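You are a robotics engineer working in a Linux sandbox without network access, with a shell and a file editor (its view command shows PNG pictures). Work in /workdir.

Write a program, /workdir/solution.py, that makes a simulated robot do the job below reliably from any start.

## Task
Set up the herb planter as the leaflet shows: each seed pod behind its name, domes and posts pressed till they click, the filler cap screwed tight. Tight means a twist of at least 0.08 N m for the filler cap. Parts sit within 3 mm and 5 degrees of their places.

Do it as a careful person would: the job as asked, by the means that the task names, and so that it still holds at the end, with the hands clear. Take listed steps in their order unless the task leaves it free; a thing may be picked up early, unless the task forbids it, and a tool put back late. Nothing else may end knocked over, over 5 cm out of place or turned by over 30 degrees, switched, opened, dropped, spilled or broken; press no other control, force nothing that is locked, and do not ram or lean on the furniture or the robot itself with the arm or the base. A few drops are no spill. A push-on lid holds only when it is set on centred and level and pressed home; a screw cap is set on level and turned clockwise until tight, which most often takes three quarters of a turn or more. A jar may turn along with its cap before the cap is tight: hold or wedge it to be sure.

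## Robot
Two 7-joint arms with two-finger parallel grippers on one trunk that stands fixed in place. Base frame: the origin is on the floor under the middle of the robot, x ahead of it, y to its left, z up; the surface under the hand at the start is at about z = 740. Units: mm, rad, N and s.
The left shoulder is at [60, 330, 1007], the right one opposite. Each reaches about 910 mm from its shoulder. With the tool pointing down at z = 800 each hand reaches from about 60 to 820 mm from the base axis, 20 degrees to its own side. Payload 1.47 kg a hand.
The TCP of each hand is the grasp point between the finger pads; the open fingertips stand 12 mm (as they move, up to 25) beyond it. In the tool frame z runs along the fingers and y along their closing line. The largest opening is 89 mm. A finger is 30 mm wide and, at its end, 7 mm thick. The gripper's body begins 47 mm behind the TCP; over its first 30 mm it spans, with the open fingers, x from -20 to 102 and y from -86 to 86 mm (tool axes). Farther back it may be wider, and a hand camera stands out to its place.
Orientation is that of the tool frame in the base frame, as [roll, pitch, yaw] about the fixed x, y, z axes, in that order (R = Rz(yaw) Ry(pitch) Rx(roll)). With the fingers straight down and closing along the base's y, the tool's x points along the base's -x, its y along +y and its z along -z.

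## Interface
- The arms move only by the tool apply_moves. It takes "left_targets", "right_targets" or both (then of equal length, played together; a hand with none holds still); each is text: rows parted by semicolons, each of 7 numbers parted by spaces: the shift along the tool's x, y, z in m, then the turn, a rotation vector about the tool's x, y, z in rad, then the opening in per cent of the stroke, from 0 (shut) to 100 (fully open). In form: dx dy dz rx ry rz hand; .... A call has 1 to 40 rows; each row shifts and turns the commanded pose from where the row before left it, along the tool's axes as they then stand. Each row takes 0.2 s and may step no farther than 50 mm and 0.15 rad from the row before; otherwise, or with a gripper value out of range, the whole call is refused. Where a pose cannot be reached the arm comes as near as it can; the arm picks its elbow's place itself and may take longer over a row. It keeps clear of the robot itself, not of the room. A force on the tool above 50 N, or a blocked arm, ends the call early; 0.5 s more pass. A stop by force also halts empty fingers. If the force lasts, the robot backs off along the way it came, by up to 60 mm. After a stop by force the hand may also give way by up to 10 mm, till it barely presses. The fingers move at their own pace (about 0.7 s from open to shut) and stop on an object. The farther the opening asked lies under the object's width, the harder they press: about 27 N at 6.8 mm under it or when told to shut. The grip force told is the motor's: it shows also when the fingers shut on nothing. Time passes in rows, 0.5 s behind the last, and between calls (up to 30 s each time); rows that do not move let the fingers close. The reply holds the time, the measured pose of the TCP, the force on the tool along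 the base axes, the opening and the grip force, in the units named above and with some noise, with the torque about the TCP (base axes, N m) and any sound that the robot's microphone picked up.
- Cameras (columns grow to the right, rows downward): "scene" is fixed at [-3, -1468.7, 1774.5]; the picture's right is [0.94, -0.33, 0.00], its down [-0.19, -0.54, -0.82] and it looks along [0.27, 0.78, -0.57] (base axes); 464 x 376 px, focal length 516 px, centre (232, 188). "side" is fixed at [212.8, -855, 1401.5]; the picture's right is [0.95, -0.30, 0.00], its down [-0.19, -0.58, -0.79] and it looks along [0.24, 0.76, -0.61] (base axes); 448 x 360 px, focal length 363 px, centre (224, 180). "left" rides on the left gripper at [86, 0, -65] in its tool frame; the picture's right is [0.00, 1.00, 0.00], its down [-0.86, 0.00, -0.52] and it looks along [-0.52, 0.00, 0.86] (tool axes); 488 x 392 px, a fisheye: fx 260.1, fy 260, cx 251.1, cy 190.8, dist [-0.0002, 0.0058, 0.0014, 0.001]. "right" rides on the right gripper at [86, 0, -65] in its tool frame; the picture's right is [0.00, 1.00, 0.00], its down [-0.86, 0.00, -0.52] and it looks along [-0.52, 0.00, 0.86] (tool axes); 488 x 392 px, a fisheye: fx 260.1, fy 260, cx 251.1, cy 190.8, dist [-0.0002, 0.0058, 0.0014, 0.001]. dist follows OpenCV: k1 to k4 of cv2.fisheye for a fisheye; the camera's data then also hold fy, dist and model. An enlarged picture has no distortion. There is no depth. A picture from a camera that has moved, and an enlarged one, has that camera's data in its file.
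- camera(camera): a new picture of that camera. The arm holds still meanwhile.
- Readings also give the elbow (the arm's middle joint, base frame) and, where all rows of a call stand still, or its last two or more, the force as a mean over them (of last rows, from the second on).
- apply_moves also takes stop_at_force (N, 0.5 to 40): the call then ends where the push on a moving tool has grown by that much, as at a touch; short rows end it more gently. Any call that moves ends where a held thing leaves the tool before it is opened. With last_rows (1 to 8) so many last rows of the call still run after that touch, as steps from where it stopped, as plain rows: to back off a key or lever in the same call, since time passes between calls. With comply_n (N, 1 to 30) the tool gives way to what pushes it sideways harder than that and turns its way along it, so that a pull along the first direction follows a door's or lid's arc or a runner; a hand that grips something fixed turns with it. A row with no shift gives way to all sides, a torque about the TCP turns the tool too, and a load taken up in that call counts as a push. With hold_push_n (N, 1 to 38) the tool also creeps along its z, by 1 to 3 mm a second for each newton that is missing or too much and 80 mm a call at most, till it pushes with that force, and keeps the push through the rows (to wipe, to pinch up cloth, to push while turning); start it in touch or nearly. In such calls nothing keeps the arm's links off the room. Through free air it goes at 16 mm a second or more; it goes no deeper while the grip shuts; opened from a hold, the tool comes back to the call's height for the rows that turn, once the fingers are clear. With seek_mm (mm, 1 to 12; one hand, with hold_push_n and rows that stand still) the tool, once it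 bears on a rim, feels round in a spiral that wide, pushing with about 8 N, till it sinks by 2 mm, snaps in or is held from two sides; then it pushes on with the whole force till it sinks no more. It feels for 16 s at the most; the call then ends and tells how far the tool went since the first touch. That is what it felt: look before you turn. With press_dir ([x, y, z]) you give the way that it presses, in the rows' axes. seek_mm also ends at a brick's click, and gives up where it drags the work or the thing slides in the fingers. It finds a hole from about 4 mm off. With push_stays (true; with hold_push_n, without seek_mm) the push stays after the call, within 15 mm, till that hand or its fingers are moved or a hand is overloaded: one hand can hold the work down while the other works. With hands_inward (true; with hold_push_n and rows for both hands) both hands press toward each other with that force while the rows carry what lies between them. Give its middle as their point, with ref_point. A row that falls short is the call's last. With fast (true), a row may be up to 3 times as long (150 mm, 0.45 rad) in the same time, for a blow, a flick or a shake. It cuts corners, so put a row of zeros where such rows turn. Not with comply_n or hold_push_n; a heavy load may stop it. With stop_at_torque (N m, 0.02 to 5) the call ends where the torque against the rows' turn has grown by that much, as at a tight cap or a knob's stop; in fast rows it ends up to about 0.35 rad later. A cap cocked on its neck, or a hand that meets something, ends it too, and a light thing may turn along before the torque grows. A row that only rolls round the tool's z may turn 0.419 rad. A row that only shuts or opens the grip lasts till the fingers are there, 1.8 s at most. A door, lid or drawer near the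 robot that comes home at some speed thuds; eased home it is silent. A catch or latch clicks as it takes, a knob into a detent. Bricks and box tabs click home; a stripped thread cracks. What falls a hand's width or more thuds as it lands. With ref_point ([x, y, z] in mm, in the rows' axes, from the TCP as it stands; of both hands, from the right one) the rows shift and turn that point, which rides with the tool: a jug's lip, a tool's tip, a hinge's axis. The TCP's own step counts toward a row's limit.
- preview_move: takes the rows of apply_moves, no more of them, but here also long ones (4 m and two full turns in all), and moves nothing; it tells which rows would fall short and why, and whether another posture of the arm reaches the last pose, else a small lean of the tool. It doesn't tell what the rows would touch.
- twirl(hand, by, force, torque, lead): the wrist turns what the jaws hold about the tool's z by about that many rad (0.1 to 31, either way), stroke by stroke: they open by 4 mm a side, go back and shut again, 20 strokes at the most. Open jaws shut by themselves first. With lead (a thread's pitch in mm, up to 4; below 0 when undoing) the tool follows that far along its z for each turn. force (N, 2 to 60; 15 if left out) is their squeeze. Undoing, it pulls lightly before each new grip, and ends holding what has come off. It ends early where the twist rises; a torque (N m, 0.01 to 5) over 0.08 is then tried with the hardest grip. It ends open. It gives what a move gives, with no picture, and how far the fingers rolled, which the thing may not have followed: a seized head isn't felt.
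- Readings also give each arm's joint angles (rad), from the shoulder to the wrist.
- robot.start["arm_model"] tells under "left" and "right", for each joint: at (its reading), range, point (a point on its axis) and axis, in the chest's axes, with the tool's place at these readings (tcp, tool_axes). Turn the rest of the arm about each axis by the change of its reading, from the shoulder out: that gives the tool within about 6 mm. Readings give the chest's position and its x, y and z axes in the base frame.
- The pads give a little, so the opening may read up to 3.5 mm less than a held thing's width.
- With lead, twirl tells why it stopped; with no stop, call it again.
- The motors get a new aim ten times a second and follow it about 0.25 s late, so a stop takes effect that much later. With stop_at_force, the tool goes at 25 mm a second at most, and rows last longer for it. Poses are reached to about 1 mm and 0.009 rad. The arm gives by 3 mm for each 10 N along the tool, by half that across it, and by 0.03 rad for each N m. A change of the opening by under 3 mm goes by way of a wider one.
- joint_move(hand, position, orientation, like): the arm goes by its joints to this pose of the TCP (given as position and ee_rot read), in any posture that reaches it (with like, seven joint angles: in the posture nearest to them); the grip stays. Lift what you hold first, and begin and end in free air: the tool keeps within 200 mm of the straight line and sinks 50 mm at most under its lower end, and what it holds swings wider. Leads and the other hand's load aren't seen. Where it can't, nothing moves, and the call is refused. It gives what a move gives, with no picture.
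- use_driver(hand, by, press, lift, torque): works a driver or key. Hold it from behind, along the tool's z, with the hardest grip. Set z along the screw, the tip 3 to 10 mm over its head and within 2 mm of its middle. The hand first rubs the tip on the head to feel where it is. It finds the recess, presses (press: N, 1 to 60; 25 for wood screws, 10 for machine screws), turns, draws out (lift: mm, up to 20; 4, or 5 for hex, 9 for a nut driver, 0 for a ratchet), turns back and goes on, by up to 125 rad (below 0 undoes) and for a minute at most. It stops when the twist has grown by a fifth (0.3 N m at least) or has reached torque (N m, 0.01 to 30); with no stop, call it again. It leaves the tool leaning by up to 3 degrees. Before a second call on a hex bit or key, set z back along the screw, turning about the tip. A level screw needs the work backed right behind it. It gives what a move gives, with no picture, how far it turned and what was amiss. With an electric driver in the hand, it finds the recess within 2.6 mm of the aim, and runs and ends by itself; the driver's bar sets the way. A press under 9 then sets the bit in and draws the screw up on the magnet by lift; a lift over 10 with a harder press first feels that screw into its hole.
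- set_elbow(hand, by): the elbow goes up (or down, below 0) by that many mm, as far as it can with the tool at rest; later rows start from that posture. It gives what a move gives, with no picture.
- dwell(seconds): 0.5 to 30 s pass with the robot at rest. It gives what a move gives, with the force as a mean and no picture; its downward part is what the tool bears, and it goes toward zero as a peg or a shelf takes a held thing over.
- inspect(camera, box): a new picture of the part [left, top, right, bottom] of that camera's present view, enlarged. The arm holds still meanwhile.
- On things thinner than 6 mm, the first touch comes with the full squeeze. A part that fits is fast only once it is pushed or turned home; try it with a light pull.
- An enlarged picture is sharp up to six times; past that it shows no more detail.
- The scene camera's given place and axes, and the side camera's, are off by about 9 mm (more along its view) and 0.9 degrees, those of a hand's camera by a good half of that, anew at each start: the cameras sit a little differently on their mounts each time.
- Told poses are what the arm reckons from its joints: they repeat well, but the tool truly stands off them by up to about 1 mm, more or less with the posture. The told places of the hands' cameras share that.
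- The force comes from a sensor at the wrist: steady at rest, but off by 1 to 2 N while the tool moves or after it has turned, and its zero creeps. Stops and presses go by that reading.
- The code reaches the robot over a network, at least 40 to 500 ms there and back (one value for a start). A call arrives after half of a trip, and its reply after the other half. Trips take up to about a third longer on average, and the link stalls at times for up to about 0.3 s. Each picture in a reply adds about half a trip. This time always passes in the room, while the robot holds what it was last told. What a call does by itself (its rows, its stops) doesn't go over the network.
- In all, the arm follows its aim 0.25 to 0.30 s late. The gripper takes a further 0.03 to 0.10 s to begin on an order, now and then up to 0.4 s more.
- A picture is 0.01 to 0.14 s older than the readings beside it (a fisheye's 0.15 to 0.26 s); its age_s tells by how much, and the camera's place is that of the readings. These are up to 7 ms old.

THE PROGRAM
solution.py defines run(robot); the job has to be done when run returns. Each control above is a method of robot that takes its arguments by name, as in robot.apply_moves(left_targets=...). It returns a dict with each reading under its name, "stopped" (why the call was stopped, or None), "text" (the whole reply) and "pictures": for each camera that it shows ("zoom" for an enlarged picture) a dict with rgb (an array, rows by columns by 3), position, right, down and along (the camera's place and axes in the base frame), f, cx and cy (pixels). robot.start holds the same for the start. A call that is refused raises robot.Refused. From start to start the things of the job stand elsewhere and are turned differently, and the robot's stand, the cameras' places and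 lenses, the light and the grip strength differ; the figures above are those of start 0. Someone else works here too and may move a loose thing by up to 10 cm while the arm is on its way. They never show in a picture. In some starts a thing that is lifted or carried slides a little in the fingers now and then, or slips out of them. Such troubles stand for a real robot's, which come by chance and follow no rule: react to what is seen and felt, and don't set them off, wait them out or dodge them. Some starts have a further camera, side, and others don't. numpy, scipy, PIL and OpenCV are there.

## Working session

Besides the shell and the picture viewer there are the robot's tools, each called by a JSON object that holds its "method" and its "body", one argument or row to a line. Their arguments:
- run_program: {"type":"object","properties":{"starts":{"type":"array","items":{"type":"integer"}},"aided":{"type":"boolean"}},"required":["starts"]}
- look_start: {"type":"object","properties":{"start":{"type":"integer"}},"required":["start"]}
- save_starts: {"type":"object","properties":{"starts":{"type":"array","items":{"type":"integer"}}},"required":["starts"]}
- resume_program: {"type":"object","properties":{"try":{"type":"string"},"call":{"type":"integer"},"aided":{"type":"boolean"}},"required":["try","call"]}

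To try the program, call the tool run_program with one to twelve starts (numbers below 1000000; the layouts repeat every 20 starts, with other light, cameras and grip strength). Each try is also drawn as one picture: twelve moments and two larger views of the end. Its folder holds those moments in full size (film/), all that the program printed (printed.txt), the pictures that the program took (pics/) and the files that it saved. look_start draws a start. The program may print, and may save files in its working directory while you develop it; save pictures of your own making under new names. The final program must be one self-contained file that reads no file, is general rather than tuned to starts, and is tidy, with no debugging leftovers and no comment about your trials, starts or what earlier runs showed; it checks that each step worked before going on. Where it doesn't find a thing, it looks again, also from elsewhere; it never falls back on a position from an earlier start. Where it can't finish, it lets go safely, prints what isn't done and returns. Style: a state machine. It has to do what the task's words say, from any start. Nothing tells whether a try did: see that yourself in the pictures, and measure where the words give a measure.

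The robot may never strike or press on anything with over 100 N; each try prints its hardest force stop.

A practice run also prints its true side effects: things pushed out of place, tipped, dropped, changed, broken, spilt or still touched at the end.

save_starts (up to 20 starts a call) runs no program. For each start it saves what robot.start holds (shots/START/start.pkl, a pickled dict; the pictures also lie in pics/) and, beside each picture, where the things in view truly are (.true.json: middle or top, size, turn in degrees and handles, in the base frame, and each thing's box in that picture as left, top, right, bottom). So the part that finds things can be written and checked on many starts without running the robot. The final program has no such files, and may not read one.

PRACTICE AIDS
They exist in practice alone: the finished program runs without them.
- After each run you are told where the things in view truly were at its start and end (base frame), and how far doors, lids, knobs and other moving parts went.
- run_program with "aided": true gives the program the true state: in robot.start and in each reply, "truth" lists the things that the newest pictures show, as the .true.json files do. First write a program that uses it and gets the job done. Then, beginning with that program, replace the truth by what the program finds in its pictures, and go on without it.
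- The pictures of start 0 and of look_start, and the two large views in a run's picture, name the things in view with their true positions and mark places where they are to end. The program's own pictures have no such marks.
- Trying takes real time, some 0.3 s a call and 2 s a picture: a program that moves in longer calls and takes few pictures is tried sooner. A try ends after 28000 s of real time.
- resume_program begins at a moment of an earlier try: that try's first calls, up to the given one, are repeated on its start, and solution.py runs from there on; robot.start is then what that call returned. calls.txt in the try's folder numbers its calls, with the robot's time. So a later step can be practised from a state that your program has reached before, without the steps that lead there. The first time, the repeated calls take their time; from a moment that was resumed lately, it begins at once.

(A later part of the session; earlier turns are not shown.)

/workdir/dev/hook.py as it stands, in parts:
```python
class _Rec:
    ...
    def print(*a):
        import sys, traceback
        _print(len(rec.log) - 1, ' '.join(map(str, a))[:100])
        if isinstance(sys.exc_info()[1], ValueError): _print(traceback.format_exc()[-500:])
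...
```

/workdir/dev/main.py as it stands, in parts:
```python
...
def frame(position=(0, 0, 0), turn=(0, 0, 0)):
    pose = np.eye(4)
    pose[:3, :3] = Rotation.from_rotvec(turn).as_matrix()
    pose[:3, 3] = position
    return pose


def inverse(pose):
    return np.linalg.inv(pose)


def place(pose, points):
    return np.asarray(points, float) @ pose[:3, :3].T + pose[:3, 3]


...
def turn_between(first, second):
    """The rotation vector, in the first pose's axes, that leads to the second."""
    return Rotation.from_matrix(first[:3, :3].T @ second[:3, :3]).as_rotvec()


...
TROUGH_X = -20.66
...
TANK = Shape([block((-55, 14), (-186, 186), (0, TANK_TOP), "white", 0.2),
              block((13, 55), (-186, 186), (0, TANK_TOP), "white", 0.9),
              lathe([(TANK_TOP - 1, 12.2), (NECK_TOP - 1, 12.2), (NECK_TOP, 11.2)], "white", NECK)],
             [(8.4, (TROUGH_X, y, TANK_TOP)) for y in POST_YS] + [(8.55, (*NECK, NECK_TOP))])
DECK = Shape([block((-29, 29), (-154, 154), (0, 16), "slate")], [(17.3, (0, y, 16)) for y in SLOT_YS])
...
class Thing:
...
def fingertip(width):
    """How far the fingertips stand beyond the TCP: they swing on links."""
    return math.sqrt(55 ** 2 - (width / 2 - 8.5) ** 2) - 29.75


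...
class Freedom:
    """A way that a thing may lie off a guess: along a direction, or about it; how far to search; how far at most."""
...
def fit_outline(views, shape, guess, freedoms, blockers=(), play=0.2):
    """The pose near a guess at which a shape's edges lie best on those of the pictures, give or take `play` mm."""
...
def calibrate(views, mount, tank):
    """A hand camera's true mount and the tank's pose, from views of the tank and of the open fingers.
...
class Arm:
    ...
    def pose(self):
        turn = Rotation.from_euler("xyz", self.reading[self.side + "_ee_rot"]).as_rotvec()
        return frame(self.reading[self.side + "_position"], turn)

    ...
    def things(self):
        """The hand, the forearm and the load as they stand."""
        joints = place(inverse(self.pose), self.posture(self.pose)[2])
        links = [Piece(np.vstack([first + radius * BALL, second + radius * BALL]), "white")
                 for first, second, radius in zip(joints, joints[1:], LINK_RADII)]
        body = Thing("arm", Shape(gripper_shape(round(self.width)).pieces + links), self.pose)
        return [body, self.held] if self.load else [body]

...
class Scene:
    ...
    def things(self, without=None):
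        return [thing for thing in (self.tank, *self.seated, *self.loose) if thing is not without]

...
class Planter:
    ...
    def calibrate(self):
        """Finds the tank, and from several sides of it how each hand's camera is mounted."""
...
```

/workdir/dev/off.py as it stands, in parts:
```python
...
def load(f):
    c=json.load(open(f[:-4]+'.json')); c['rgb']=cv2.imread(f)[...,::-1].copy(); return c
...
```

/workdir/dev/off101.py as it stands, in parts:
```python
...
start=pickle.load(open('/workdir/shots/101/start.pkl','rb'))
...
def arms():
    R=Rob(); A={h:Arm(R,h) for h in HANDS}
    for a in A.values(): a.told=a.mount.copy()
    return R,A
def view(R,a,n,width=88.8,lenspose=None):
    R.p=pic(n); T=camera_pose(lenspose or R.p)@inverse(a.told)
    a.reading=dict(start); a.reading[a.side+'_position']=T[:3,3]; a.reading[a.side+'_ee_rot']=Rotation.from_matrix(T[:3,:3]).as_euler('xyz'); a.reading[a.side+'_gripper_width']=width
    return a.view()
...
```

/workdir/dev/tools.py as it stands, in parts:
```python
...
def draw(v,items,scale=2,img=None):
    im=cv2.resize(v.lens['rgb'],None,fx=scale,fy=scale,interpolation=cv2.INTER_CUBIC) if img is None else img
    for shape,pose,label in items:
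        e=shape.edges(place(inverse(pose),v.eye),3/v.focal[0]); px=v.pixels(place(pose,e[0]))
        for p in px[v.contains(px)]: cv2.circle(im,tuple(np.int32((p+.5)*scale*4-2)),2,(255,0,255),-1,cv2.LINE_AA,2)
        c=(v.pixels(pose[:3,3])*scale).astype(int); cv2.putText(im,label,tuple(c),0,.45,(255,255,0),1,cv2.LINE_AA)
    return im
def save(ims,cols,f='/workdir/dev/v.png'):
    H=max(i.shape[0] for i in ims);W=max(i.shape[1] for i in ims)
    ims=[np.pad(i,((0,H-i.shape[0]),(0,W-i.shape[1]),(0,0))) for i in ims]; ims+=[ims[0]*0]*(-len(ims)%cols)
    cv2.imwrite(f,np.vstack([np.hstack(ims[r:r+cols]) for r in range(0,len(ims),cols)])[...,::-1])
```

```bash
cd /workdir/dev; cat src/c_arm.py; sed -n 200,322p src/a_shapes.py
```

```text
# ---------------------------------------------------------------- arms

UPPER_ARM, FOREARM, FOREARM_SKEW = 297.7, 351.2, 0.2225
WRIST_BACK, WRIST_ASIDE = 247.0, 76.0
LINK_RADII = (42, 48, 50)
BALL = unit(np.array([corner for corner in itertools.product((-1, 0, 1), repeat=3) if any(corner)]))
STROKE = 88.8
REST_JOINTS = [0.1, -0.5, -0.7, 2.1, -0.3, 1.5, -1.4]
SCATTER = np.diag([0.5, 0.5, 0.5, 0.003, 0.003, 0.003]) ** 2


def hand_pose(position, yaw, lean=0.0):
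    """Fingers down. At yaw 0 the camera is on the robot's side; a lean tips the fingers toward the camera."""
    return frame(position, Z * yaw) @ frame(turn=Y * (math.pi + lean))


def hand_yaw(pose):
    """The hand's turn about the vertical, however it leans."""
    return math.atan2(-pose[1, 0] - pose[0, 1], pose[1, 1] - pose[0, 0])


def withdrawn(pose, distance):
    """A hand's pose moved upward, as nearly as it can be without a shift along the closing line."""
    return shifted(pose, distance * unit(Z - pose[:3, 1] * pose[2, 1]))


def blend(first, second, share, swing=0.0):
    """A pose part of the way between two, turning by `swing` about the vertical on the way."""
    rest = turn_between(first, frame(turn=-Z * swing) @ second)
    pose = frame(turn=Z * swing * share) @ first @ frame(turn=rest * share)
    pose[:3, 3] = first[:3, 3] + share * (second[:3, 3] - first[:3, 3])
    return pose


def camera_pose(picture):
    axes = np.transpose([picture[name] for name in ("right", "down", "along")])
    return frame(picture["position"], Rotation.from_matrix(axes).as_rotvec())


class Arm:
    """One arm with its hand and camera. `load` is the part that it holds, posed in the tool frame."""

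    def __init__(self, robot, side):
        self.robot, self.side = robot, side
        self.sign = 1 if side == "left" else -1
        self.reading = robot.start
        self.shoulder = np.add(robot.start["chest position"], robot.start["arm_model"][side]["point"][0])
        self.home = hand_pose((330, self.sign * 580, 1080), self.sign * 2.2)
        self.opening = STROKE
        self.load = None
        self.heard = ""
        self.lens = robot.start["pictures"][side]
        self.mount = inverse(self.pose) @ camera_pose(self.lens)
        self.aim, self.doubt = self.pose, SCATTER
        self.table = 740.0
        self.table_colour = None

    @property
    def pose(self):
        turn = Rotation.from_euler("xyz", self.reading[self.side + "_ee_rot"]).as_rotvec()
        return frame(self.reading[self.side + "_position"], turn)

    @property
    def width(self):
        return self.reading[self.side + "_gripper_width"]

    @property
    def push(self):
        return self.reading[self.side + "_ft_force"][2]

    @property
    def joints(self):
        return np.array(self.reading[self.side + "_joint angles"])

    @property
    def twisted(self):
        """Whether the elbow has drifted so far round that the shoulder's joints may run out."""
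        return np.abs(self.joints[[0, 2]]).max() > 1.5

    @property
    def parked(self):
        return np.linalg.norm(self.pose[:3, 3] - self.home[:3, 3]) < 20

    @property
    def held(self):
        """The load, posed in the base frame."""
        return Thing(self.load.name, self.load.shape, self.pose @ self.load.pose)

    def posture(self, pose):
        """With the elbow up: the wrist's distance from the shoulder, the hand's roll, and the joints near the hand."""
        axis = pose[:3, 2]
        knee = pose[:3, 3] - WRIST_BACK * axis
        back = self.shoulder - knee
        for _ in range(3):
            aside = unit(back - axis * (back @ axis))
            wrist = knee + WRIST_ASIDE * aside
            span = np.linalg.norm(self.shoulder - wrist)
            inward = (self.shoulder - wrist) / span
            rise = FOREARM_SKEW + math.acos(np.clip((span ** 2 + FOREARM ** 2 - UPPER_ARM ** 2) / (2 * span * FOREARM), -1, 1))
            back = inward * math.cos(rise) + unit(Z - inward * inward[2]) * math.sin(rise)
        roll = math.atan2(-(aside @ pose[:3, 1]), -(aside @ pose[:3, 0]))
        return span, roll, (pose[:3, 3] - 150 * axis, knee, wrist, wrist + 340 * back)

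    def reaches(self, pose):
        span, roll, _ = self.posture(pose)
        return 150 < span < 632 and abs(roll) < 2.7

    def within_reach(self, pose):
        """The pose, drawn toward the shoulder as far as it must be."""
        inward = unit((self.shoulder - pose[:3, 3]) * (1, 1, 0))
        for _ in range(60):
            if self.posture(pose)[0] < 632:
                break
            pose = shifted(pose, 5 * inward)
        return pose

    def things(self):
        """The hand, the forearm and the load as they stand."""
        joints = place(inverse(self.pose), self.posture(self.pose)[2])
        links = [Piece(np.vstack([first + radius * BALL, second + radius * BALL]), "white")
                 for first, second, radius in zip(joints, joints[1:], LINK_RADII)]
        body = Thing("arm", Shape(gripper_shape(round(self.width)).pieces + links), self.pose)
        return [body, self.held] if self.load else [body]

    def clearance(self, pose, width, points, load=None):
        """How far the hand, the forearm and a load stay from the points."""
        local = place(inverse(pose), points)
        near = local[(np.abs(local[:, :2]) < 150).all(1) & (local[:, 2] < 65)]
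        room = box_distance(near, gripper_boxes(width))
        if load is not None:
            room = min(room, load.distance(local[np.linalg.norm(local - load.middle, axis=1) < load.shape.radius + 40]))
        joints = self.posture(pose)[2]
        high = points[points[:, 2] > min(joint[2] for joint in joints) - 100]
        for first, second, radius in zip(joints, joints[1:], LINK_RADII):
            share = np.clip((high - first) @ (second - first) / ((second - first) ** 2).sum(), 0, 1)
            room = min(room, np.linalg.norm(high - first - share[:, None] * (second - first), axis=1)
                       .min(initial=np.inf) - radius)
        return min(room, 40.0)

    def swing(self, first, second):
        """The turn about the vertical from the present pose to another that keeps the last joint within its range."""
        def bearing(pose):
            return math.atan2(pose[1, 3] - self.shoulder[1], pose[0, 3] - self.shoulder[0])

        expected = self.posture(second)[1] - self.sign * self.joints[6] + bearing(second) - bearing(first)
        return expected + wrap(hand_yaw(second) - hand_yaw(first) - expected)

    def ask(self, control, **arguments):
        try:
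            return getattr(self.robot, control)(**arguments)
        except self.robot.Refused as refusal:
            raise Trouble(f"{control} was refused: {refusal}") from None

    def call(self, control, **arguments):
        """Runs a control that moves the arm; returns why it was stopped, if it was."""
        self.reading = reply = self.ask(control, **arguments)
        self.heard += "".join(line for line in reply["text"].splitlines() if line.startswith("heard"))
        return reply["stopped"]

    def track(self, aim=None):
        """Estimates the commanded pose, which rows count from and the measured one scatters about."""
        if aim is not None:
            miss = np.concatenate([self.pose[:3, 3] - aim[:3, 3], aim[:3, :3] @ turn_between(aim, self.pose)])
        if aim is None or miss @ np.linalg.solve(SCATTER, miss) > 100:
            self.aim, self.doubt = self.pose, SCATTER
            return
        lever = np.eye(6)
        lever[:3, 3:] = np.cross(aim[:3, 3] - self.aim[:3, 3], np.eye(3))
        doubt = lever @ self.doubt @ lever.T + 0.01 * SCATTER
        gain = doubt @ np.linalg.inv(doubt + SCATTER)
        change = gain @ miss
        self.aim = frame(aim[:3, 3] + change[:3], change[3:]) @ frame(-aim[:3, 3]) @ aim
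        self.doubt = doubt - gain @ doubt

    def follow(self, poses, rest=0, **options):
        """Moves through poses, then stands still for `rest` rows; returns why it was stopped, if it was."""
        poses = [pose for first, second in zip([self.aim, *poses], poses) for pose in self.line(first, second, 49)]
        poses += [poses[-1] if poses else self.aim] * rest
        grip = 100 * min(self.opening / STROKE, 1.0)
        for batch in (poses[first:first + 40] for first in range(0, len(poses), 40)):
            rows = [(*place(inverse(first), second[:3, 3]) / 1000, *turn_between(first, second), grip)
                    for first, second in zip([self.aim, *batch], batch)]
            text = "; ".join(" ".join(f"{value:.6f}" for value in row) for row in rows)
            stopped = self.call("apply_moves", **{self.side + "_targets": text}, **options)
            self.track(None if stopped else batch[-1])
            if stopped:
                return stopped
        return None

    @staticmethod
    def line(first, second, stride, swing=0.0):
        turn = abs(swing) + np.linalg.norm(turn_between(first, frame(turn=-Z * swing) @ second))
        count = max(1, math.ceil(np.linalg.norm(second[:3, 3] - first[:3, 3]) / stride), math.ceil(turn / 0.145))
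        return [blend(first, second, (k + 1) / count, swing) for k in range(count)]

    def slide(self, goal, stride=25.0, **options):
        """Moves straight to a nearby pose."""
        return self.follow(self.line(self.aim, goal, stride), **options)

    def settle(self, goal, stride=25.0):
        """Moves to a nearby pose and corrects what the arm falls short of it."""
        for _ in range(3):
            if self.slide(goal, stride, rest=1):
                raise Trouble("the hand met something")
            if np.linalg.norm(self.aim[:3, 3] - goal[:3, 3]) < 0.45:
                break

    def travel(self, goal, points):
        """Moves to a pose by the lowest arch that keeps clear of the points; returns whether it got there."""
        start, goal = self.aim, self.within_reach(goal)
        swing = self.swing(start, goal)
        width = max(self.width, self.opening)
        needed = min(25, *(self.clearance(pose, width, points, self.load) + 10 for pose in (start, goal)))
        for level in np.arange(min(start[2, 3], goal[2, 3]), 1160, 25):
            first, last = (shifted(pose, Z * max(level - pose[2, 3], 0)) for pose in (start, goal))
            across = [self.within_reach(pose) for pose in (first, *self.line(first, last, 20, swing))]
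            if all(self.clearance(pose, width, points, self.load) > needed for pose in across):
                break
        across = [self.within_reach(pose) for pose in self.line(first, last, 42, swing)]
        rise = self.line(start, self.within_reach(first), 35) if first[2, 3] > start[2, 3] else []
        fall = self.line(across[-1], goal, 35) if last[2, 3] > goal[2, 3] else []
        if stopped := self.follow(rise + across + fall, rest=2):
            raise Trouble(stopped)
        return np.linalg.norm(self.pose[:3, 3] - goal[:3, 3]) < 8 and np.linalg.norm(turn_between(self.pose, goal)) < 0.06

    def park(self, points):
        """Moves out to the side, and into a posture from which the elbow swings forward freely."""
        home = self.home
        if not self.parked and not self.travel(home, points):
            self.travel(shifted(self.aim, Z * max(home[2, 3] - self.aim[2, 3], 0)), points)
        if not self.parked or np.abs(self.joints - REST_JOINTS).max() > 0.35:
            with suppress(Trouble):
                self.call("joint_move", hand=self.side, position=home[:3, 3].tolist(), like=REST_JOINTS,
                          orientation=Rotation.from_matrix(home[:3, :3]).as_euler("xyz").tolist())
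                self.track()
        if not self.parked:
            raise Trouble("the arm cannot get out of the way")

    def ease(self, goal, stride=4.0):
        """Moves to a nearby pose gently, and stops at a touch."""
        if self.slide(goal, stride, rest=1, stop_at_force=5):
            raise Trouble("the hand met something")

    def grip(self, opening):
        self.opening = min(opening, STROKE)
        return self.follow([], rest=2)

    def holds(self, width):
        return self.opening == 0 and -4.5 < self.width - width < 1.5

    def view(self, points=None):
        """A picture from the hand's camera; with points, an enlarged one of them."""
        whole = View(self.lens, self.pose, self.mount, self.width)
        pixels = None if points is None else np.clip(whole.pixels(points), 0, whole.size)
        if pixels is None or np.ptp(pixels, axis=0).max() > 300:
            picture = self.ask("camera", camera=self.side)["pictures"][self.side]
        else:
            half = max(0.55 * np.ptp(pixels, axis=0).max() + 8, 42)
            centre = np.clip((pixels.min(0) + pixels.max(0)) / 2, half, whole.size - half)
            box = [int(value) for value in (*centre - half, *centre + half)]
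            picture = self.ask("inspect", camera=self.side, box=box)["pictures"]["zoom"]
        view = View(picture, self.pose, self.mount, self.width)
        spots = np.stack(np.meshgrid(np.arange(290, 720, 10.0), np.arange(-550, 450, 10.0), [self.table]), -1)
        spots = spots.reshape(-1, 3)
        spots = spots[view.sees(spots)]
        if len(spots) > 50:
            colours = view.sample(cv2.GaussianBlur(view.rgb, (0, 0), 1.5), view.pixels(spots)[None])[0] + 1
            if self.table_colour is None:
                green = colours[:, 1] / (colours[:, 0] + colours[:, 2] + 10)
                self.table_colour = np.median(colours[(green > np.median(green)) & (green < np.percentile(green, 90))], 0)
            tones = colours / self.table_colour @ TO_TONE
            bare = is_bare(tones)
            if bare.sum() > 100:
                view.balance(self.table_colour * np.median(tones[bare, 0]))
                return view
        view.balance(self.table_colour)
        return view

    def measure_load(self):
        """Corrects how the load lies in the hand, where it may have slid and turned between the fingers."""
        part = self.held
        view = self.view(part.corners)
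        x, y, z = self.pose[:3, :3].T
        pads = place(self.pose, Z * (fingertip(self.width) - 9))
        fits = []
        for play in (1, 4):
            freedoms = [Freedom(x, 3 * play, 1.5 * play), Freedom(y, 0, 0.4), Freedom(z, 3 * play, play),
                        Freedom(y, 0.06 * play, 0.015 * play ** 2, pads)]
            if not part.shape.round:
                freedoms.append(Freedom(z, 0, 0.02, pads))
            fits.append(fit_outline([view], part.shape, part.pose, freedoms))
        fit = fits[int(fits[1].quality > fits[0].quality + 0.08)]
        if fit.quality < 0.35:
            raise Trouble("it cannot be made out between the fingers")
        self.load.pose = inverse(self.pose) @ fit.pose

    def aimed(self, point, yaw, elevation, distance):
        """The tool pose from which the camera looks down on a point."""
        along = self.mount[:3, 2]
        pose = hand_pose(np.zeros(3), yaw, elevation - math.atan2(along[2], -along[0]))
        return shifted(pose, point - place(pose, self.mount[:3, 3] + distance * along))
                    limit = np.inf if other.colour == piece.colour else 1
                    seen &= other.entry(eye, points + 0.6 * outward) >= limit
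            found.append((points[seen], tangents[seen], outward[seen], [piece.colour] * seen.sum()))
        for radius, middle in self.holes:
            count = int(math.tau * radius / (grain * np.linalg.norm(eye - middle))) + 8
            points = ring(radius, middle, count)
            outward = unit(middle - points)
            seen = ((outward * unit(eye - points)).sum(1) < 0.2) & ((eye[2] > middle[2]) == (middle[2] > 0))
            found.append((points[seen], np.cross(Z, outward)[seen], outward[seen],
                          [self.pieces[0].colour] * seen.sum()))
        return [np.concatenate([part[k] for part in found]) for k in range(4)]


# The tank's x runs from its name tags to its back, its y to the left.
TANK_TOP = 60.0
TROUGH_X = -20.66
NECK = (34.3, -115.0)
NECK_TOP = 70.9
POST_YS = (-172.0, 172.0)
SLOT_YS = (120.0, 60.0, 0.0, -60.0, -120.0)
TAG_HEIGHT = 40.0
STAND_YS = (-28.0, 28.0)
POST_SEAT, POST_SHOULDER = 32.0, 164.0

TANK = Shape([block((-55, 14), (-186, 186), (0, TANK_TOP), "white", 0.2),
              block((13, 55), (-186, 186), (0, TANK_TOP), "white", 0.9),
              lathe([(TANK_TOP - 1, 12.2), (NECK_TOP - 1, 12.2), (NECK_TOP, 11.2)], "white", NECK)],
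             [(8.4, (TROUGH_X, y, TANK_TOP)) for y in POST_YS] + [(8.55, (*NECK, NECK_TOP))])
DECK = Shape([block((-29, 29), (-154, 154), (0, 16), "slate")], [(17.3, (0, y, 16)) for y in SLOT_YS])
BAR = Shape([block((-24, 24), (-186, 186), (13, 20), "wood", 1.0), block((-24, 24), (-186, 186), (0, 13), "metal")])
STAND = Shape([block((-23.4, 23.4), (-51.6, 51.6), (0, 33.3), "wood", 0.3)])
TANK_MOUTHS = Shape(TANK.pieces, TANK.holes, outlined=False)
POST = Shape([lathe([(0, 6.5), (2, 8), (POST_SHOULDER, 8)], "metal"),
              lathe([(POST_SHOULDER, 5.6), (175.5, 5.6), (178, 4.0)], "metal")])
SEATED_POSTS = Shape([Piece(piece.points + (TROUGH_X, y, POST_SEAT), "metal") for y in POST_YS for piece in POST.pieces])
CAP = Shape([lathe([(0, 16.8), (15, 16.8)], "teal")], [(13.0, (0, 0, 0))])
POT = Shape([lathe([(0, 11.8), (4, 12.9), (42.4, 16.5)], "black"), lathe([(42.4, 23.3), (45.2, 23.3)], "black"),
             lathe([(45.2, 19.5), (52.3, 19.5), (54, 18)], "black")])
PODS = {herb: Shape([lathe([(47, 13.35), (62, 13.35), (63, 12.4)], herb),
                     lathe([(0, 8.6), (2, 9.7), (42, 13.2), (47, 13.2)], "peat")]) for herb in HERBS}
DOME = Shape([lathe([(0, 23.3), (26.3, 23.3), (29.2, 21), (31, 15)], "clear")])
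LEAFLET = Shape([Piece([(x + dx, y, z) for x, z in ((0, 1), (146, 266)) for dx in (0, 2) for y in (-210, 210)], "paper")])


@dataclass(eq=False)
class Thing:
    name: str
    shape: Shape
    pose: np.ndarray

    @property
    def position(self):
        return self.pose[:3, 3]

    @property
    def middle(self):
        return place(self.pose, self.shape.middle)

    @property
    def corners(self):
        return place(self.pose, self.shape.points)

    def distance(self, points):
        """How near the points come to the box round the thing."""
        return box_distance(place(inverse(self.pose), points), [np.transpose([self.shape.low, self.shape.high])])


def box_distance(points, boxes):
    """The least signed distance of any point from any box."""
    if not len(points):
        return np.inf
    first, second = np.float32(boxes).T[..., None]
    beyond = np.abs(np.ascontiguousarray(points.T, np.float32)[:, None] - (first + second) / 2) - np.abs(second - first) / 2
    return float((np.linalg.norm(np.maximum(beyond, 0), axis=0) + np.minimum(beyond.max(0), 0)).min())


def surface_points(things):
    return np.vstack([np.zeros((0, 3)), *(place(thing.pose, thing.shape.surface) for thing in things)])


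def fingertip(width):
    """How far the fingertips stand beyond the TCP: they swing on links."""
    return math.sqrt(55 ** 2 - (width / 2 - 8.5) ** 2) - 29.75


def gripper_boxes(width):
    """The hand as boxes (x, y and z ranges) in the tool frame."""
    half, tip = width / 2, fingertip(width)
    knuckle = 52 + 0.77 * half
    boxes = [((-26, 26), (-52, 52), (-85, -47)), ((-57, 40), (-52, 52), (-150, -83)),
             ((72, 108), (-16, 16), (-95, -54)), ((35, 80), (-8, 8), (-128, -88))]
    for side in (-1, 1):
        boxes += [((-16, 16), (side * half, side * (half + 7.5)), (tip - 16, tip)),
                  ((-16, 16), (side * half, side * (half + 12.5)), (tip - 42, tip - 16)),
                  ((-19, 19), (side * (half - 3), side * (half + 24)), (tip - 58, tip - 38)),
                  ((-10, 10), (side * (half + 20), side * (1.2 * half + 24)), (tip - 58, tip - 51)),
                  ((-10, 10), (side * 45, side * knuckle), (-90, tip - 58))]
    return boxes


@cache
def gripper_shape(width):
    return Shape([block(*box, "finger") for box in gripper_boxes(width)])


class Fingers:
    """The fingers' straight edges as the hand's camera sees them; it can be fitted like a Shape."""
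    middle, radius = np.zeros(3), 60.0

    def __init__(self, width):
        self.half, self.tip = width / 2, fingertip(width)

    def edges(self, _eye, _grain):
        half, tip, found = self.half, self.tip, []
        for side in (-1, 1):
            for first, second, outward in (((-14.3, half, tip - 7), (-14.3, half, tip - 34), -X),
                                           ((-10, half, tip - 1.4), (10, half, tip - 1.4), Z),
                                           ((16, half + 7, tip - 4), (16, half + 7, tip - 13), Y),
                                           ((16, half + 8.1, tip - 19), (16, half + 8.1, tip - 34), Y)):
                points = np.linspace(first, second, 14) * (1, side, 1)
                found.append((points, np.tile(unit(points[-1] - points[0]), (14, 1)),
                              np.tile(outward * (1, side, 1), (14, 1)), ["finger"] * 14))
        return [np.concatenate([part[k] for part in found]) for k in range(4)]
```

```bash
cd /workdir/dev; cat off101.py | head -60; cat t28.py | head -60; python - <<'E'
import json,numpy as np
for n in ('100_left','108_left','110_zoom','111_zoom','115_zoom','116_zoom','121_left'):
    d=json.load(open(f'/workdir/runs/029_start93/pics/{n}.json')); print(n,np.round(d['position'],1),np.round(d['along'],3),np.round(d['right'],3))
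E
```

```text
from tools import *
import types
RUN='/workdir/runs/029_start101/pics/'
start=pickle.load(open('/workdir/shots/101/start.pkl','rb'))
def pic(n):
    f=sorted(glob.glob(RUN+'%03d_*.png'%n))[0]; d=json.load(open(f[:-4]+'.json')); d['rgb']=cv2.imread(f)[...,::-1].copy(); return d
class Rob:
    Refused=KeyError
    def __init__(s): s.start=start; s.p=None
    def camera(s,camera): return {'pictures':{camera:s.p}}
def arms():
    R=Rob(); A={h:Arm(R,h) for h in HANDS}
    for a in A.values(): a.told=a.mount.copy()
    return R,A
def view(R,a,n,width=88.8,lenspose=None):
    R.p=pic(n); T=camera_pose(lenspose or R.p)@inverse(a.told)
    a.reading=dict(start); a.reading[a.side+'_position']=T[:3,3]; a.reading[a.side+'_ee_rot']=Rotation.from_matrix(T[:3,:3]).as_euler('xyz'); a.reading[a.side+'_gripper_width']=width
    return a.view()
if __name__=='__main__':
    R,A=arms(); v=view(R,A['right'],4)
    fits=[fit_outline([v],TANK,g,resting(TANK,g,14,10.)) for g in itertools.islice(candidates([v],TANK,740,()),3)]
    tank=max(fits,key=lambda f:f.quality).pose; print(tank[:3,3])
    for h,ns in (('right',(6,9,11,14)),('left',(23,26,28,31))):
        a=A[h]; V=[view(R,a,n) for n in ns]
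        m,tank,q=calibrate(V,a.mount,tank); d=inverse(a.told)@m
        print(h,'tank',tank[:3,3],np.degrees(heading(tank)),'q %.2f'%q,'mount',d[:3,3],1000*turn_between(a.told,m),'table colour',a.table_colour)
import off101
from off101 import *
off101.RUN='/workdir/runs/029_start93/pics/'; off101.start=pickle.load(open('/workdir/shots/93/start.pkl','rb'))
import os
ns=lambda h:[int(f[:3]) for f in sorted(os.listdir(off101.RUN)) if f.endswith(h+'.png') and f[:3]!='000']
R,A=arms(); tank=frame((402,-116,740))
for h,n in (('right',ns('right')[1:5]),('left',ns('left')[:4])):
    a=A[h]; V=[view(R,a,k) for k in n]; a.mount,tank,q=calibrate(V,a.mount,tank); print(h,n,tank[:3,3],q)
def zoom(a,n,w):
    p=pic(n); best=None
    # a zoom's axes are the camera's own
    T=camera_pose(p)@inverse(a.told); R.p=p; a.reading[a.side+'_position']=T[:3,3]; a.reading[a.side+'_ee_rot']=Rotation.from_matrix(T[:3,:3]).as_euler('xyz'); a.reading[a.side+'_gripper_width']=w
    return a.view()
deck=Thing('deck',DECK,tank@frame((TROUGH_X,0,54))); T=Thing('tank',TANK,tank)

ims=[]
T.pose=shifted(tank,(-2,-.4,-.6)); deck.pose=T.pose@frame((TROUGH_X,0,54))
for ns in ((236,238,240,242),(276,278,280,282)):
    V=[zoom(A['right'],n,88.8) for n in ns]
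    tf=fit_outline(V,TANK,T.pose,[Freedom(X,4),Freedom(Y,4),Freedom(Z,4)],[deck]); print('tank',tf.quality,tf.pose[:3,3]-T.pose[:3,3])
    for y in (-120,-60):
        seat=tf.pose@frame((TROUGH_X,y,27.6)); f=fit_outline(V,POT,seat,tumbling(POT,seat,9),[T,deck]); f=fit_outline(V,POT,f.pose,tumbling(POT,f.pose,2),[T,deck])
        print('pot',y,'q %.2f'%f.quality,place(f.pose,(0,0,44))-place(seat,(0,0,44)),'tilt %.3f'%tilt(f.pose))
    d=tf.pose@frame((TROUGH_X,0,54)); pots=[Thing('p',POT,tf.pose@frame((TROUGH_X,y,27.6))) for y in SLOT_YS]
    sh=Shape(DECK.pieces); f=fit_outline(V,sh,d,[Freedom(X,6),Freedom(Y,6),Freedom(Z,9),Freedom(Y,.15,1,d[:3,3])],[T,*pots])
    print('deck q %.2f'%f.quality,place(f.pose,[(-29,-154,16),(29,-154,16)])-place(d,[(-29,-154,16),(29,-154,16)]))
    for v in V[:3:2]: ims.append(np.uint8(255*(draw(v,[(sh,d,'')],scale=1)/255.)**.7))
for n in (121,125,110,111): ims.append(cv2.resize(pic(n)['rgb'],ims[0].shape[1::-1]))
save(ims,4)
100_left [ 289.1 -174.3  904.8] [-0.026  0.512 -0.859] [-0.999 -0.049  0.001]
108_left [ 383.1 -200.6  924.1] [ 0.     0.512 -0.859] [-1.     0.001  0.   ]
110_zoom [ 296.2 -430.6 1000.7] [ 0.262  0.718 -0.645] [-0.939  0.345  0.003]
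111_zoom [ 296.2 -430.7 1000.7] [ 0.262  0.718 -0.645] [-0.939  0.344  0.003]
115_zoom [ 153.5 -311.  1028.8] [ 0.747  0.331 -0.576] [-0.402  0.916  0.005]
116_zoom [ 153.5 -311.  1028.8] [ 0.747  0.331 -0.577] [-0.402  0.916  0.004]
121_left [ 382.1 -203.1  962.1] [ 0.     0.498 -0.867] [-1.     0.001  0.   ]
```

```bash
cd /workdir/dev; cat src/b_vision.py | sed -n 1,260p
```

```text
# ---------------------------------------------------------------- vision

WORK_XS, WORK_YS = (150.0, 960.0), (-760.0, 720.0)
TO_TONE = np.array([[1 / 3, 1 / 3, 1 / 3], [1.2, -1.2, 0], [0, -1.2, 1.2]], np.float32).T


def soft_step(value):
    return 0.5 + 0.5 * np.tanh(value)


def unlikeness(tones, colour):
    """How far tones lie from a colour in any light that it may have."""
    *rgb, dimmest, brightest = COLOURS[colour]
    tone = np.float32(rgb) @ TO_TONE
    light = np.clip(tones @ tone / (tone @ tone), dimmest, brightest)
    return np.linalg.norm(tones - light[..., None] * tone, axis=-1)


def likeness(tones, colour):
    """From 0 to 1: whether tones show a colour rather than the table, in light or in shade."""
    if colour == "clear":
        tint = (tones[..., 2] - 0.5 * tones[..., 1]) / np.maximum(tones[..., 0], 0.5)
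        return (soft_step((tint - 0.05) / 0.03) * soft_step((0.3 - tint) / 0.05)
                * soft_step((tones[..., 0] - 1.0) / 0.12) * soft_step((tones[..., 1] + 0.25) / 0.05))
    from_table = np.linalg.norm(tones - np.clip(tones[..., :1], 0.6, 1.3) * np.float32(X), axis=-1)
    from_colour = unlikeness(tones, colour)
    strength = np.linalg.norm((np.float32(COLOURS[colour][:3]) @ TO_TONE)[1:])
    return soft_step((from_table - from_colour) / 0.05) * soft_step((0.08 + 0.3 * strength - from_colour) / 0.05)


def is_bare(tones):
    """Whether tones show the table."""
    return (np.linalg.norm(tones[..., 1:], axis=-1) < 0.07 * tones[..., 0]) & (np.abs(tones[..., 0] - 1.05) < 0.45)


class View:
    """A picture with its camera's pose. Tones are brightness and two tints, relative to the table's colour."""

    def __init__(self, picture, tool, mount, width):
        self.lens = picture
        self.tool, self.width = tool, width
        self.fisheye = picture.get("model") == "fisheye"
        self.focal = np.array([picture["f"], picture.get("fy", picture["f"])])
        self.centre = np.array([picture["cx"], picture["cy"]]) - 0.5
        self.rgb = picture["rgb"].astype(np.float32)
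        self.size = np.array(self.rgb.shape[1::-1])
        self.tones = None
        pieces = gripper_shape(round(width)).pieces
        self.hand = Thing("hand", Shape(pieces[:1] + pieces[4:]), tool)
        self.mount(mount)

    def mount(self, mount):
        self.pose = self.tool @ mount
        self.eye = self.pose[:3, 3]

    def balance(self, table_colour):
        self.tones = (self.rgb / np.float32(table_colour)) @ TO_TONE

    def pixels(self, points):
        seen = (points - self.eye) @ self.pose[:3, :3]
        across, depth = seen[..., :2], seen[..., 2:]
        if not self.fisheye:
            return self.centre + self.focal * across / np.maximum(depth, 1e-3)
        radius = np.linalg.norm(across, axis=-1, keepdims=True) + 1e-9
        angle = np.arctan2(radius, depth)
        bent = angle * np.polyval([*self.lens["dist"][::-1], 1], angle ** 2)
        return self.centre + self.focal * across * bent / radius

    def contains(self, pixels, border=3):
        inside = ((pixels > border) & (pixels < self.size - 1 - border)).all(-1)
        return inside & (np.linalg.norm((pixels - self.centre) / self.focal, axis=-1) < 1.05) if self.fisheye else inside

    def sample(self, image, pixels):
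        grid = np.float32(pixels).reshape(pixels.shape[0], -1, 2)
        values = cv2.remap(image, grid, None, cv2.INTER_CUBIC, borderMode=cv2.BORDER_REPLICATE)
        return values.reshape(pixels.shape[:-1] + image.shape[2:])

    def sees(self, points, blockers=()):
        """Whether points lie in the picture with neither the hand nor one of the blockers before them."""
        seen = self.contains(self.pixels(points))
        things = (self.hand, *blockers)
        towards = np.array([thing.middle for thing in things]) - self.eye
        nearest = (towards ** 2).sum(1) - ((unit(points - self.eye) @ towards.T) ** 2).max(0, initial=0)
        for thing in (thing for thing, gap in zip(things, nearest) if gap < thing.shape.radius ** 2):
            back = inverse(thing.pose)
            for piece in thing.shape.pieces:
                seen[seen] = piece.entry(place(back, self.eye), place(back, points[seen])) > 0.995
        return seen


class Edges:
    """Edge points of a model, and how well the picture shows an edge at each offset across them."""

    def __init__(self, view, edges, pose, reach, blockers=None):
        points, tangents, outward, colours = edges
        points, tangents, outward = place(pose, points), tangents @ pose[:3, :3].T, outward @ pose[:3, :3].T
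        size = np.linalg.norm(points - view.eye, axis=1) / view.focal[0]
        seen = view.contains(view.pixels(points))
        if blockers is not None:
            beside = [points + side * size[:, None] * outward for side in (-2, 2)]
            seen &= view.sees(np.vstack(beside), blockers).reshape(2, -1).all(0)
        self.view, self.points, self.size = view, points[seen], size[seen]
        if len(self.points) < 8:
            return
        self.pixels = view.pixels(self.points)
        along = unit(view.pixels(self.points + 0.1 * tangents[seen]) - self.pixels)
        across = view.pixels(self.points + 0.1 * outward[seen]) - self.pixels
        self.normals = unit(across - along * (across * along).sum(1, keepdims=True))
        offsets = np.arange(-reach - 3, reach + 3.1, 0.5)
        grid = (self.pixels[:, None, None] + offsets[:, None, None] * self.normals[:, None, None]
                + np.arange(-2, 3)[:, None] * along[:, None, None])
        tones = view.sample(view.tones, grid).mean(2)
        inner, outer = tones[:, 1:-11], tones[:, 11:-1]
        self.offsets = offsets[6:-6]
        self.slope = np.linalg.norm(tones[:, 8:-4] - tones[:, 4:-8], axis=-1)
        self.score = np.zeros_like(self.slope)
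        for colour in np.unique(colours[seen]):
            rows = colours[seen] == colour
            within, without = unlikeness(inner[rows], colour), unlikeness(outer[rows], colour)
            gate = soft_step((without - within) / 0.05 + 0.4)
            if colour != "clear":
                gate *= 0.3 + 0.7 * soft_step((0.3 - within) / 0.1)
            self.score[rows] = gate * self.slope[rows] ** 2 / (self.slope[rows] ** 2 + 0.12 ** 2)

    def nearest(self, spread):
        """For each point the offset of its likeliest edge, and how much that counts."""
        before, here, after = self.slope[:, :-2], self.slope[:, 1:-1], self.slope[:, 2:]
        merit = self.score[:, 1:-1] * ((here >= before) & (here > after))
        best = (merit * here ** 0.5 / (1 + (self.offsets[1:-1] / spread) ** 2)).argmax(1)
        before, here, after, merit = (a[np.arange(len(best)), best] for a in (before, here, after, merit))
        fine = 0.25 * (before - after) / np.minimum(before - 2 * here + after, -1e-6)
        return self.offsets[1:-1][best] + np.clip(fine, -0.5, 0.5), np.where(merit > 0.12, merit, 0)


@dataclass
class Freedom:
    """A way that a thing may lie off a guess: along a direction, or about it; how far to search; how far at most."""
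    direction: np.ndarray
    search: float = 0.0
    sigma: float = 100.0
    pivot: np.ndarray = None

    def motion(self, amount):
        if self.pivot is None:
            return frame(self.direction * amount)
        return turned(np.eye(4), self.direction * amount, self.pivot)

    def effect(self, edges):
        """Pixels across each edge for a unit of this motion."""
        moved = place(self.motion(1e-4), edges.points)
        return ((edges.view.pixels(moved) - edges.pixels) * edges.normals).sum(1) / 1e-4


def resting(shape, pose, search, height=None):
    """The freedoms of a thing that may have slid and turned on what it rests on."""
    freedoms = [Freedom(X, search), Freedom(Y, search)]
    if not shape.round or 0.1 < tilt(pose) < 3.0:
        freedoms.append(Freedom(Z, 0.7 * search / shape.radius, 1.0, place(pose, shape.middle)))
    if height is not None:
        freedoms.append(Freedom(Z, 0.0, height))
    return freedoms


def tumbling(shape, pose, search):
    """The freedoms of a thing that may lie any way."""
    turns = [Freedom(axis, search / shape.radius, 1.0, place(pose, shape.middle)) for axis in pose[:3, :3].T]
    return [Freedom(axis, search) for axis in (X, Y, Z)] + (turns[:2] if shape.round else turns)


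@dataclass
class Fit:
    pose: np.ndarray
    quality: float = 0.0
    count: int = 0

    @property
    def support(self):
        """How many more edge points the pictures bear out than not."""
        return self.count * (2 * self.quality - 1)


def fit_outline(views, shape, guess, freedoms, blockers=(), play=0.2):
    """The pose near a guess at which a shape's edges lie best on those of the pictures, give or take `play` mm."""
    amounts = np.zeros(len(freedoms))
    stiffness = np.diag([freedom.sigma ** -2 for freedom in freedoms])

    def posed():
        pose = guess
        for freedom, amount in zip(freedoms[::-1], amounts[::-1]):
            pose = freedom.motion(amount) @ pose
        return pose

    def traced(reach):
        pose, found = posed(), []
        for view in views:
            eye = place(inverse(pose), view.eye)
            extent = 2 * shape.radius / np.linalg.norm(eye - shape.middle)
            grain = np.clip(extent / 90, 2 / view.focal[0], 4.5 / view.focal[0])
            edges = Edges(view, shape.edges(eye, grain), pose, reach(view), blockers)
            if len(edges.points) >= 8:
                found.append((edges, np.stack([freedom.effect(edges) for freedom in freedoms], 1)))
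        if not found:
            raise Trouble("too little of it is in view")
        return found

    try:
        spans = np.array([freedom.search for freedom in freedoms])
        for stage in range(3 if spans.any() else 0):
            reach = max(np.linalg.norm(effect * spans, axis=1).max() for _, effect in traced(lambda view: 1))
            found = traced(lambda view: min(int(reach) + 2, 80))
            effects = np.abs(np.vstack([effect for _, effect in found]))
            most = int(6000 ** (1 / np.count_nonzero(spans))) // 2
            counts = np.minimum(np.ceil(spans * np.percentile(effects, 90, axis=0)), most).astype(int)
            trials = np.array(list(itertools.product(*(np.linspace(-s, s, 2 * n + 1) for s, n in zip(spans, counts)))))
            blur = 1 + int(2 * (spans / np.maximum(counts, 1) * effects.mean(0)).max())
            total = np.zeros(len(trials))
            for edges, effect in found:
                score = cv2.dilate(edges.score, np.ones((1, blur | 1)))
                column = np.rint(2 * (trials @ effect.T - edges.offsets[0])).astype(int)
                total += score[np.arange(len(score)), np.clip(column, 0, score.shape[1] - 1)].sum(1)
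            amounts += trials[(total * (1 - 0.03 * ((trials / (spans + 1e-9)) ** 2).sum(1))).argmax()]
            if stage and blur <= 3:
                break
            spans = 0.3 * spans
        for spread in (2.5, 1.5, 1.0):
            found = traced(lambda view: int(2 + spread * (1 if view.fisheye else 8 * play)))
            effect = np.vstack([effect for _, effect in found])
            offset, merit = np.hstack([edges.nearest(spread if edges.view.fisheye else 5 * play * spread) for edges, _ in found])
            slack = np.hstack([np.hypot(0.45, play / edges.size) for edges, _ in found])
            step = np.zeros(len(freedoms))
            for _ in range(6):
                miss = (offset - effect @ step) / slack
                weight = merit / (1 + (miss / spread) ** 2) ** 2 / (3 * slack) ** 2
                normal = effect.T * weight @ effect + stiffness
                step = np.linalg.solve(normal, effect.T * weight @ offset - stiffness @ amounts)
            amounts += step
    except Trouble:
        return Fit(guess)
    quality = np.mean(np.minimum(merit / 0.35, 1) * (np.abs(miss) < 1.7))
    return Fit(posed(), quality, len(miss))


def plan_grid(step, heights):
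    return np.stack(np.meshgrid(np.arange(*WORK_XS, step), np.arange(*WORK_YS, step), heights, indexing="ij"), -1)


def candidates(views, shape, table, blockers):
    """Likely poses of a shape standing on the table, judged by its colour in a plan view, the best first."""
    piece = shape.pieces[0]
    back, left = shape.high[:2]
    step = 2.5 if shape.round else 5.0
    height = 0 if shape is LEAFLET else piece.points[:, 2].max() - (12 if shape is DOME else 4 if shape.round else 0)
    grid = plan_grid(step, [table + height])[:, :, 0]
    coarse = grid[2::4, 2::4]
    evidence = np.zeros((*grid.shape[:2], 3), np.float32)
    for view in views:
        weight = view.sees(coarse.reshape(-1, 3), blockers).reshape(coarse.shape[:2])
        weight = np.float32(weight * (300 / np.linalg.norm(coarse - view.eye, axis=-1)) ** 4)
        weight = cv2.resize(weight, grid.shape[1::-1], interpolation=cv2.INTER_NEAREST)
```

```bash
cd /workdir/dev; cp -r src src_031; cat > t29.py <<'E'
import off101
from off101 import *
off101.RUN='/workdir/runs/029_start93/pics/'; off101.start=pickle.load(open('/workdir/shots/93/start.pkl','rb'))
import os
np.set_printoptions(precision=2,suppress=True)
ns=lambda h:[int(f[:3]) for f in sorted(os.listdir(off101.RUN)) if f.endswith(h+'.png') and f[:3]!='000']
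R,A=arms(); tank=frame((402,-116,740))
for h,n in (('right',ns('right')[1:5]),('left',ns('left')[:4])):
    a=A[h]; V=[view(R,a,k) for k in n]; a.mount,tank,q=calibrate(V,a.mount,tank); a.table=tank[2,3]; print(h,n,tank[:3,3],q)
L,Rr=A['left'],A['right']
v=view(R,L,108,56.5); L.opening=0
seat=tank@frame((TROUGH_X,0,54+34))
part=Thing('deck',DECK,seat.copy())
x,y,z=L.pose[:3,:3].T; pads=place(L.pose,Z*(fingertip(L.width)-9))
print('hand',L.pose[:3,3]-seat[:3,3])
for play in (1,4):
    fr=[Freedom(x,3*play,1.5*play),Freedom(y,0,.4),Freedom(z,3*play,play),Freedom(y,.06*play,.015*play**2,pads),Freedom(z,0,.02,pads)]
    f=fit_outline([v],DECK,seat,fr); print('load',play,'q %.2f'%f.quality,f.pose[:3,3]-seat[:3,3],1000*turn_between(seat,f.pose))
    if play==1: part.pose=f.pose
body=L.things()[0]
V=[view(R,Rr,n) for n in (110,111,115,116)]
guide=Thing('g',TANK,tank); seen=[]; ims=[]
for thing,other in ((guide,part),(part,guide)):
    across,along,up=thing.pose[:3,:3].T
    fr=[Freedom(across,4,3.),Freedom(along,7,6.),Freedom(up,4,3.),Freedom(up,.015,.01,thing.middle),Freedom(across,.04*(thing is part),.02,thing.middle)]
    f=fit_outline(V,thing.shape,thing.pose,fr,(body,other),play=.45); seen.append(f)
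    print(thing.name,'q %.2f n %d'%(f.quality,f.count),f.pose[:3,3]-thing.pose[:3,3],1000*turn_between(thing.pose,f.pose))
    for w in V:
        g=fit_outline([w],thing.shape,f.pose,[Freedom(X,0,.01)],(body,other),play=.45); print('   view q %.2f n %d'%(g.quality,g.count))
rel=tank@inverse(seen[0].pose)@seen[1].pose; print('rel',rel[:3,3]-seat[:3,3],1000*turn_between(seat,rel))
for w in V: ims.append(np.uint8(255*(draw(w,[(TANK,seen[0].pose,''),(DECK,seen[1].pose,'')],scale=1)/255.)**.7))
v2=view(R,L,121,68); print('hand after',L.pose[:3,3]-seat[:3,3])
for w in (v,v2): ims.append(cv2.resize(np.uint8(255*(draw(w,[(TANK,tank,''),(DECK,rel if w is v else tank@frame((TROUGH_X,0,54)),'')],scale=2)/255.)**.7),ims[0].shape[1::-1]))
save(ims,3)
E
export OMP_NUM_THREADS=1; time python t29.py
```

```text
right [6, 9, 11, 14] [ 400.29 -115.53  740.14] 0.9107142857142857
left [23, 26, 29, 31] [ 402.28 -115.12  740.75] 0.8370535714285714
hand [ 2.04 -0.56 29.89]
load 1 q 0.36 [ 0.32  0.3  -0.16] [  4.25  -0.04 -14.44]
load 4 q 0.38 [ 0.34 -6.25  5.52] [-25.18  -0.03  -3.87]
g q 0.75 n 527 [-1.11  0.38 -2.34] [4.53 0.01 3.28]
   view q 0.58 n 185
   view q 0.93 n 77
   view q 0.84 n 160
   view q 0.79 n 108
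deck q 0.82 n 770 [-0.78  0.23 -1.15] [-8.77 -0.08 17.71]
   view q 0.97 n 172
   view q 0.86 n 252
   view q 0.52 n 180
   view q 0.93 n 166
rel [0.64 0.61 1.03] [-9.05 -0.08 -0.01]
hand after [ 1.05 -4.17 66.48]
real	0m4.172s
user	0m3.914s
sys	0m0.204s
```

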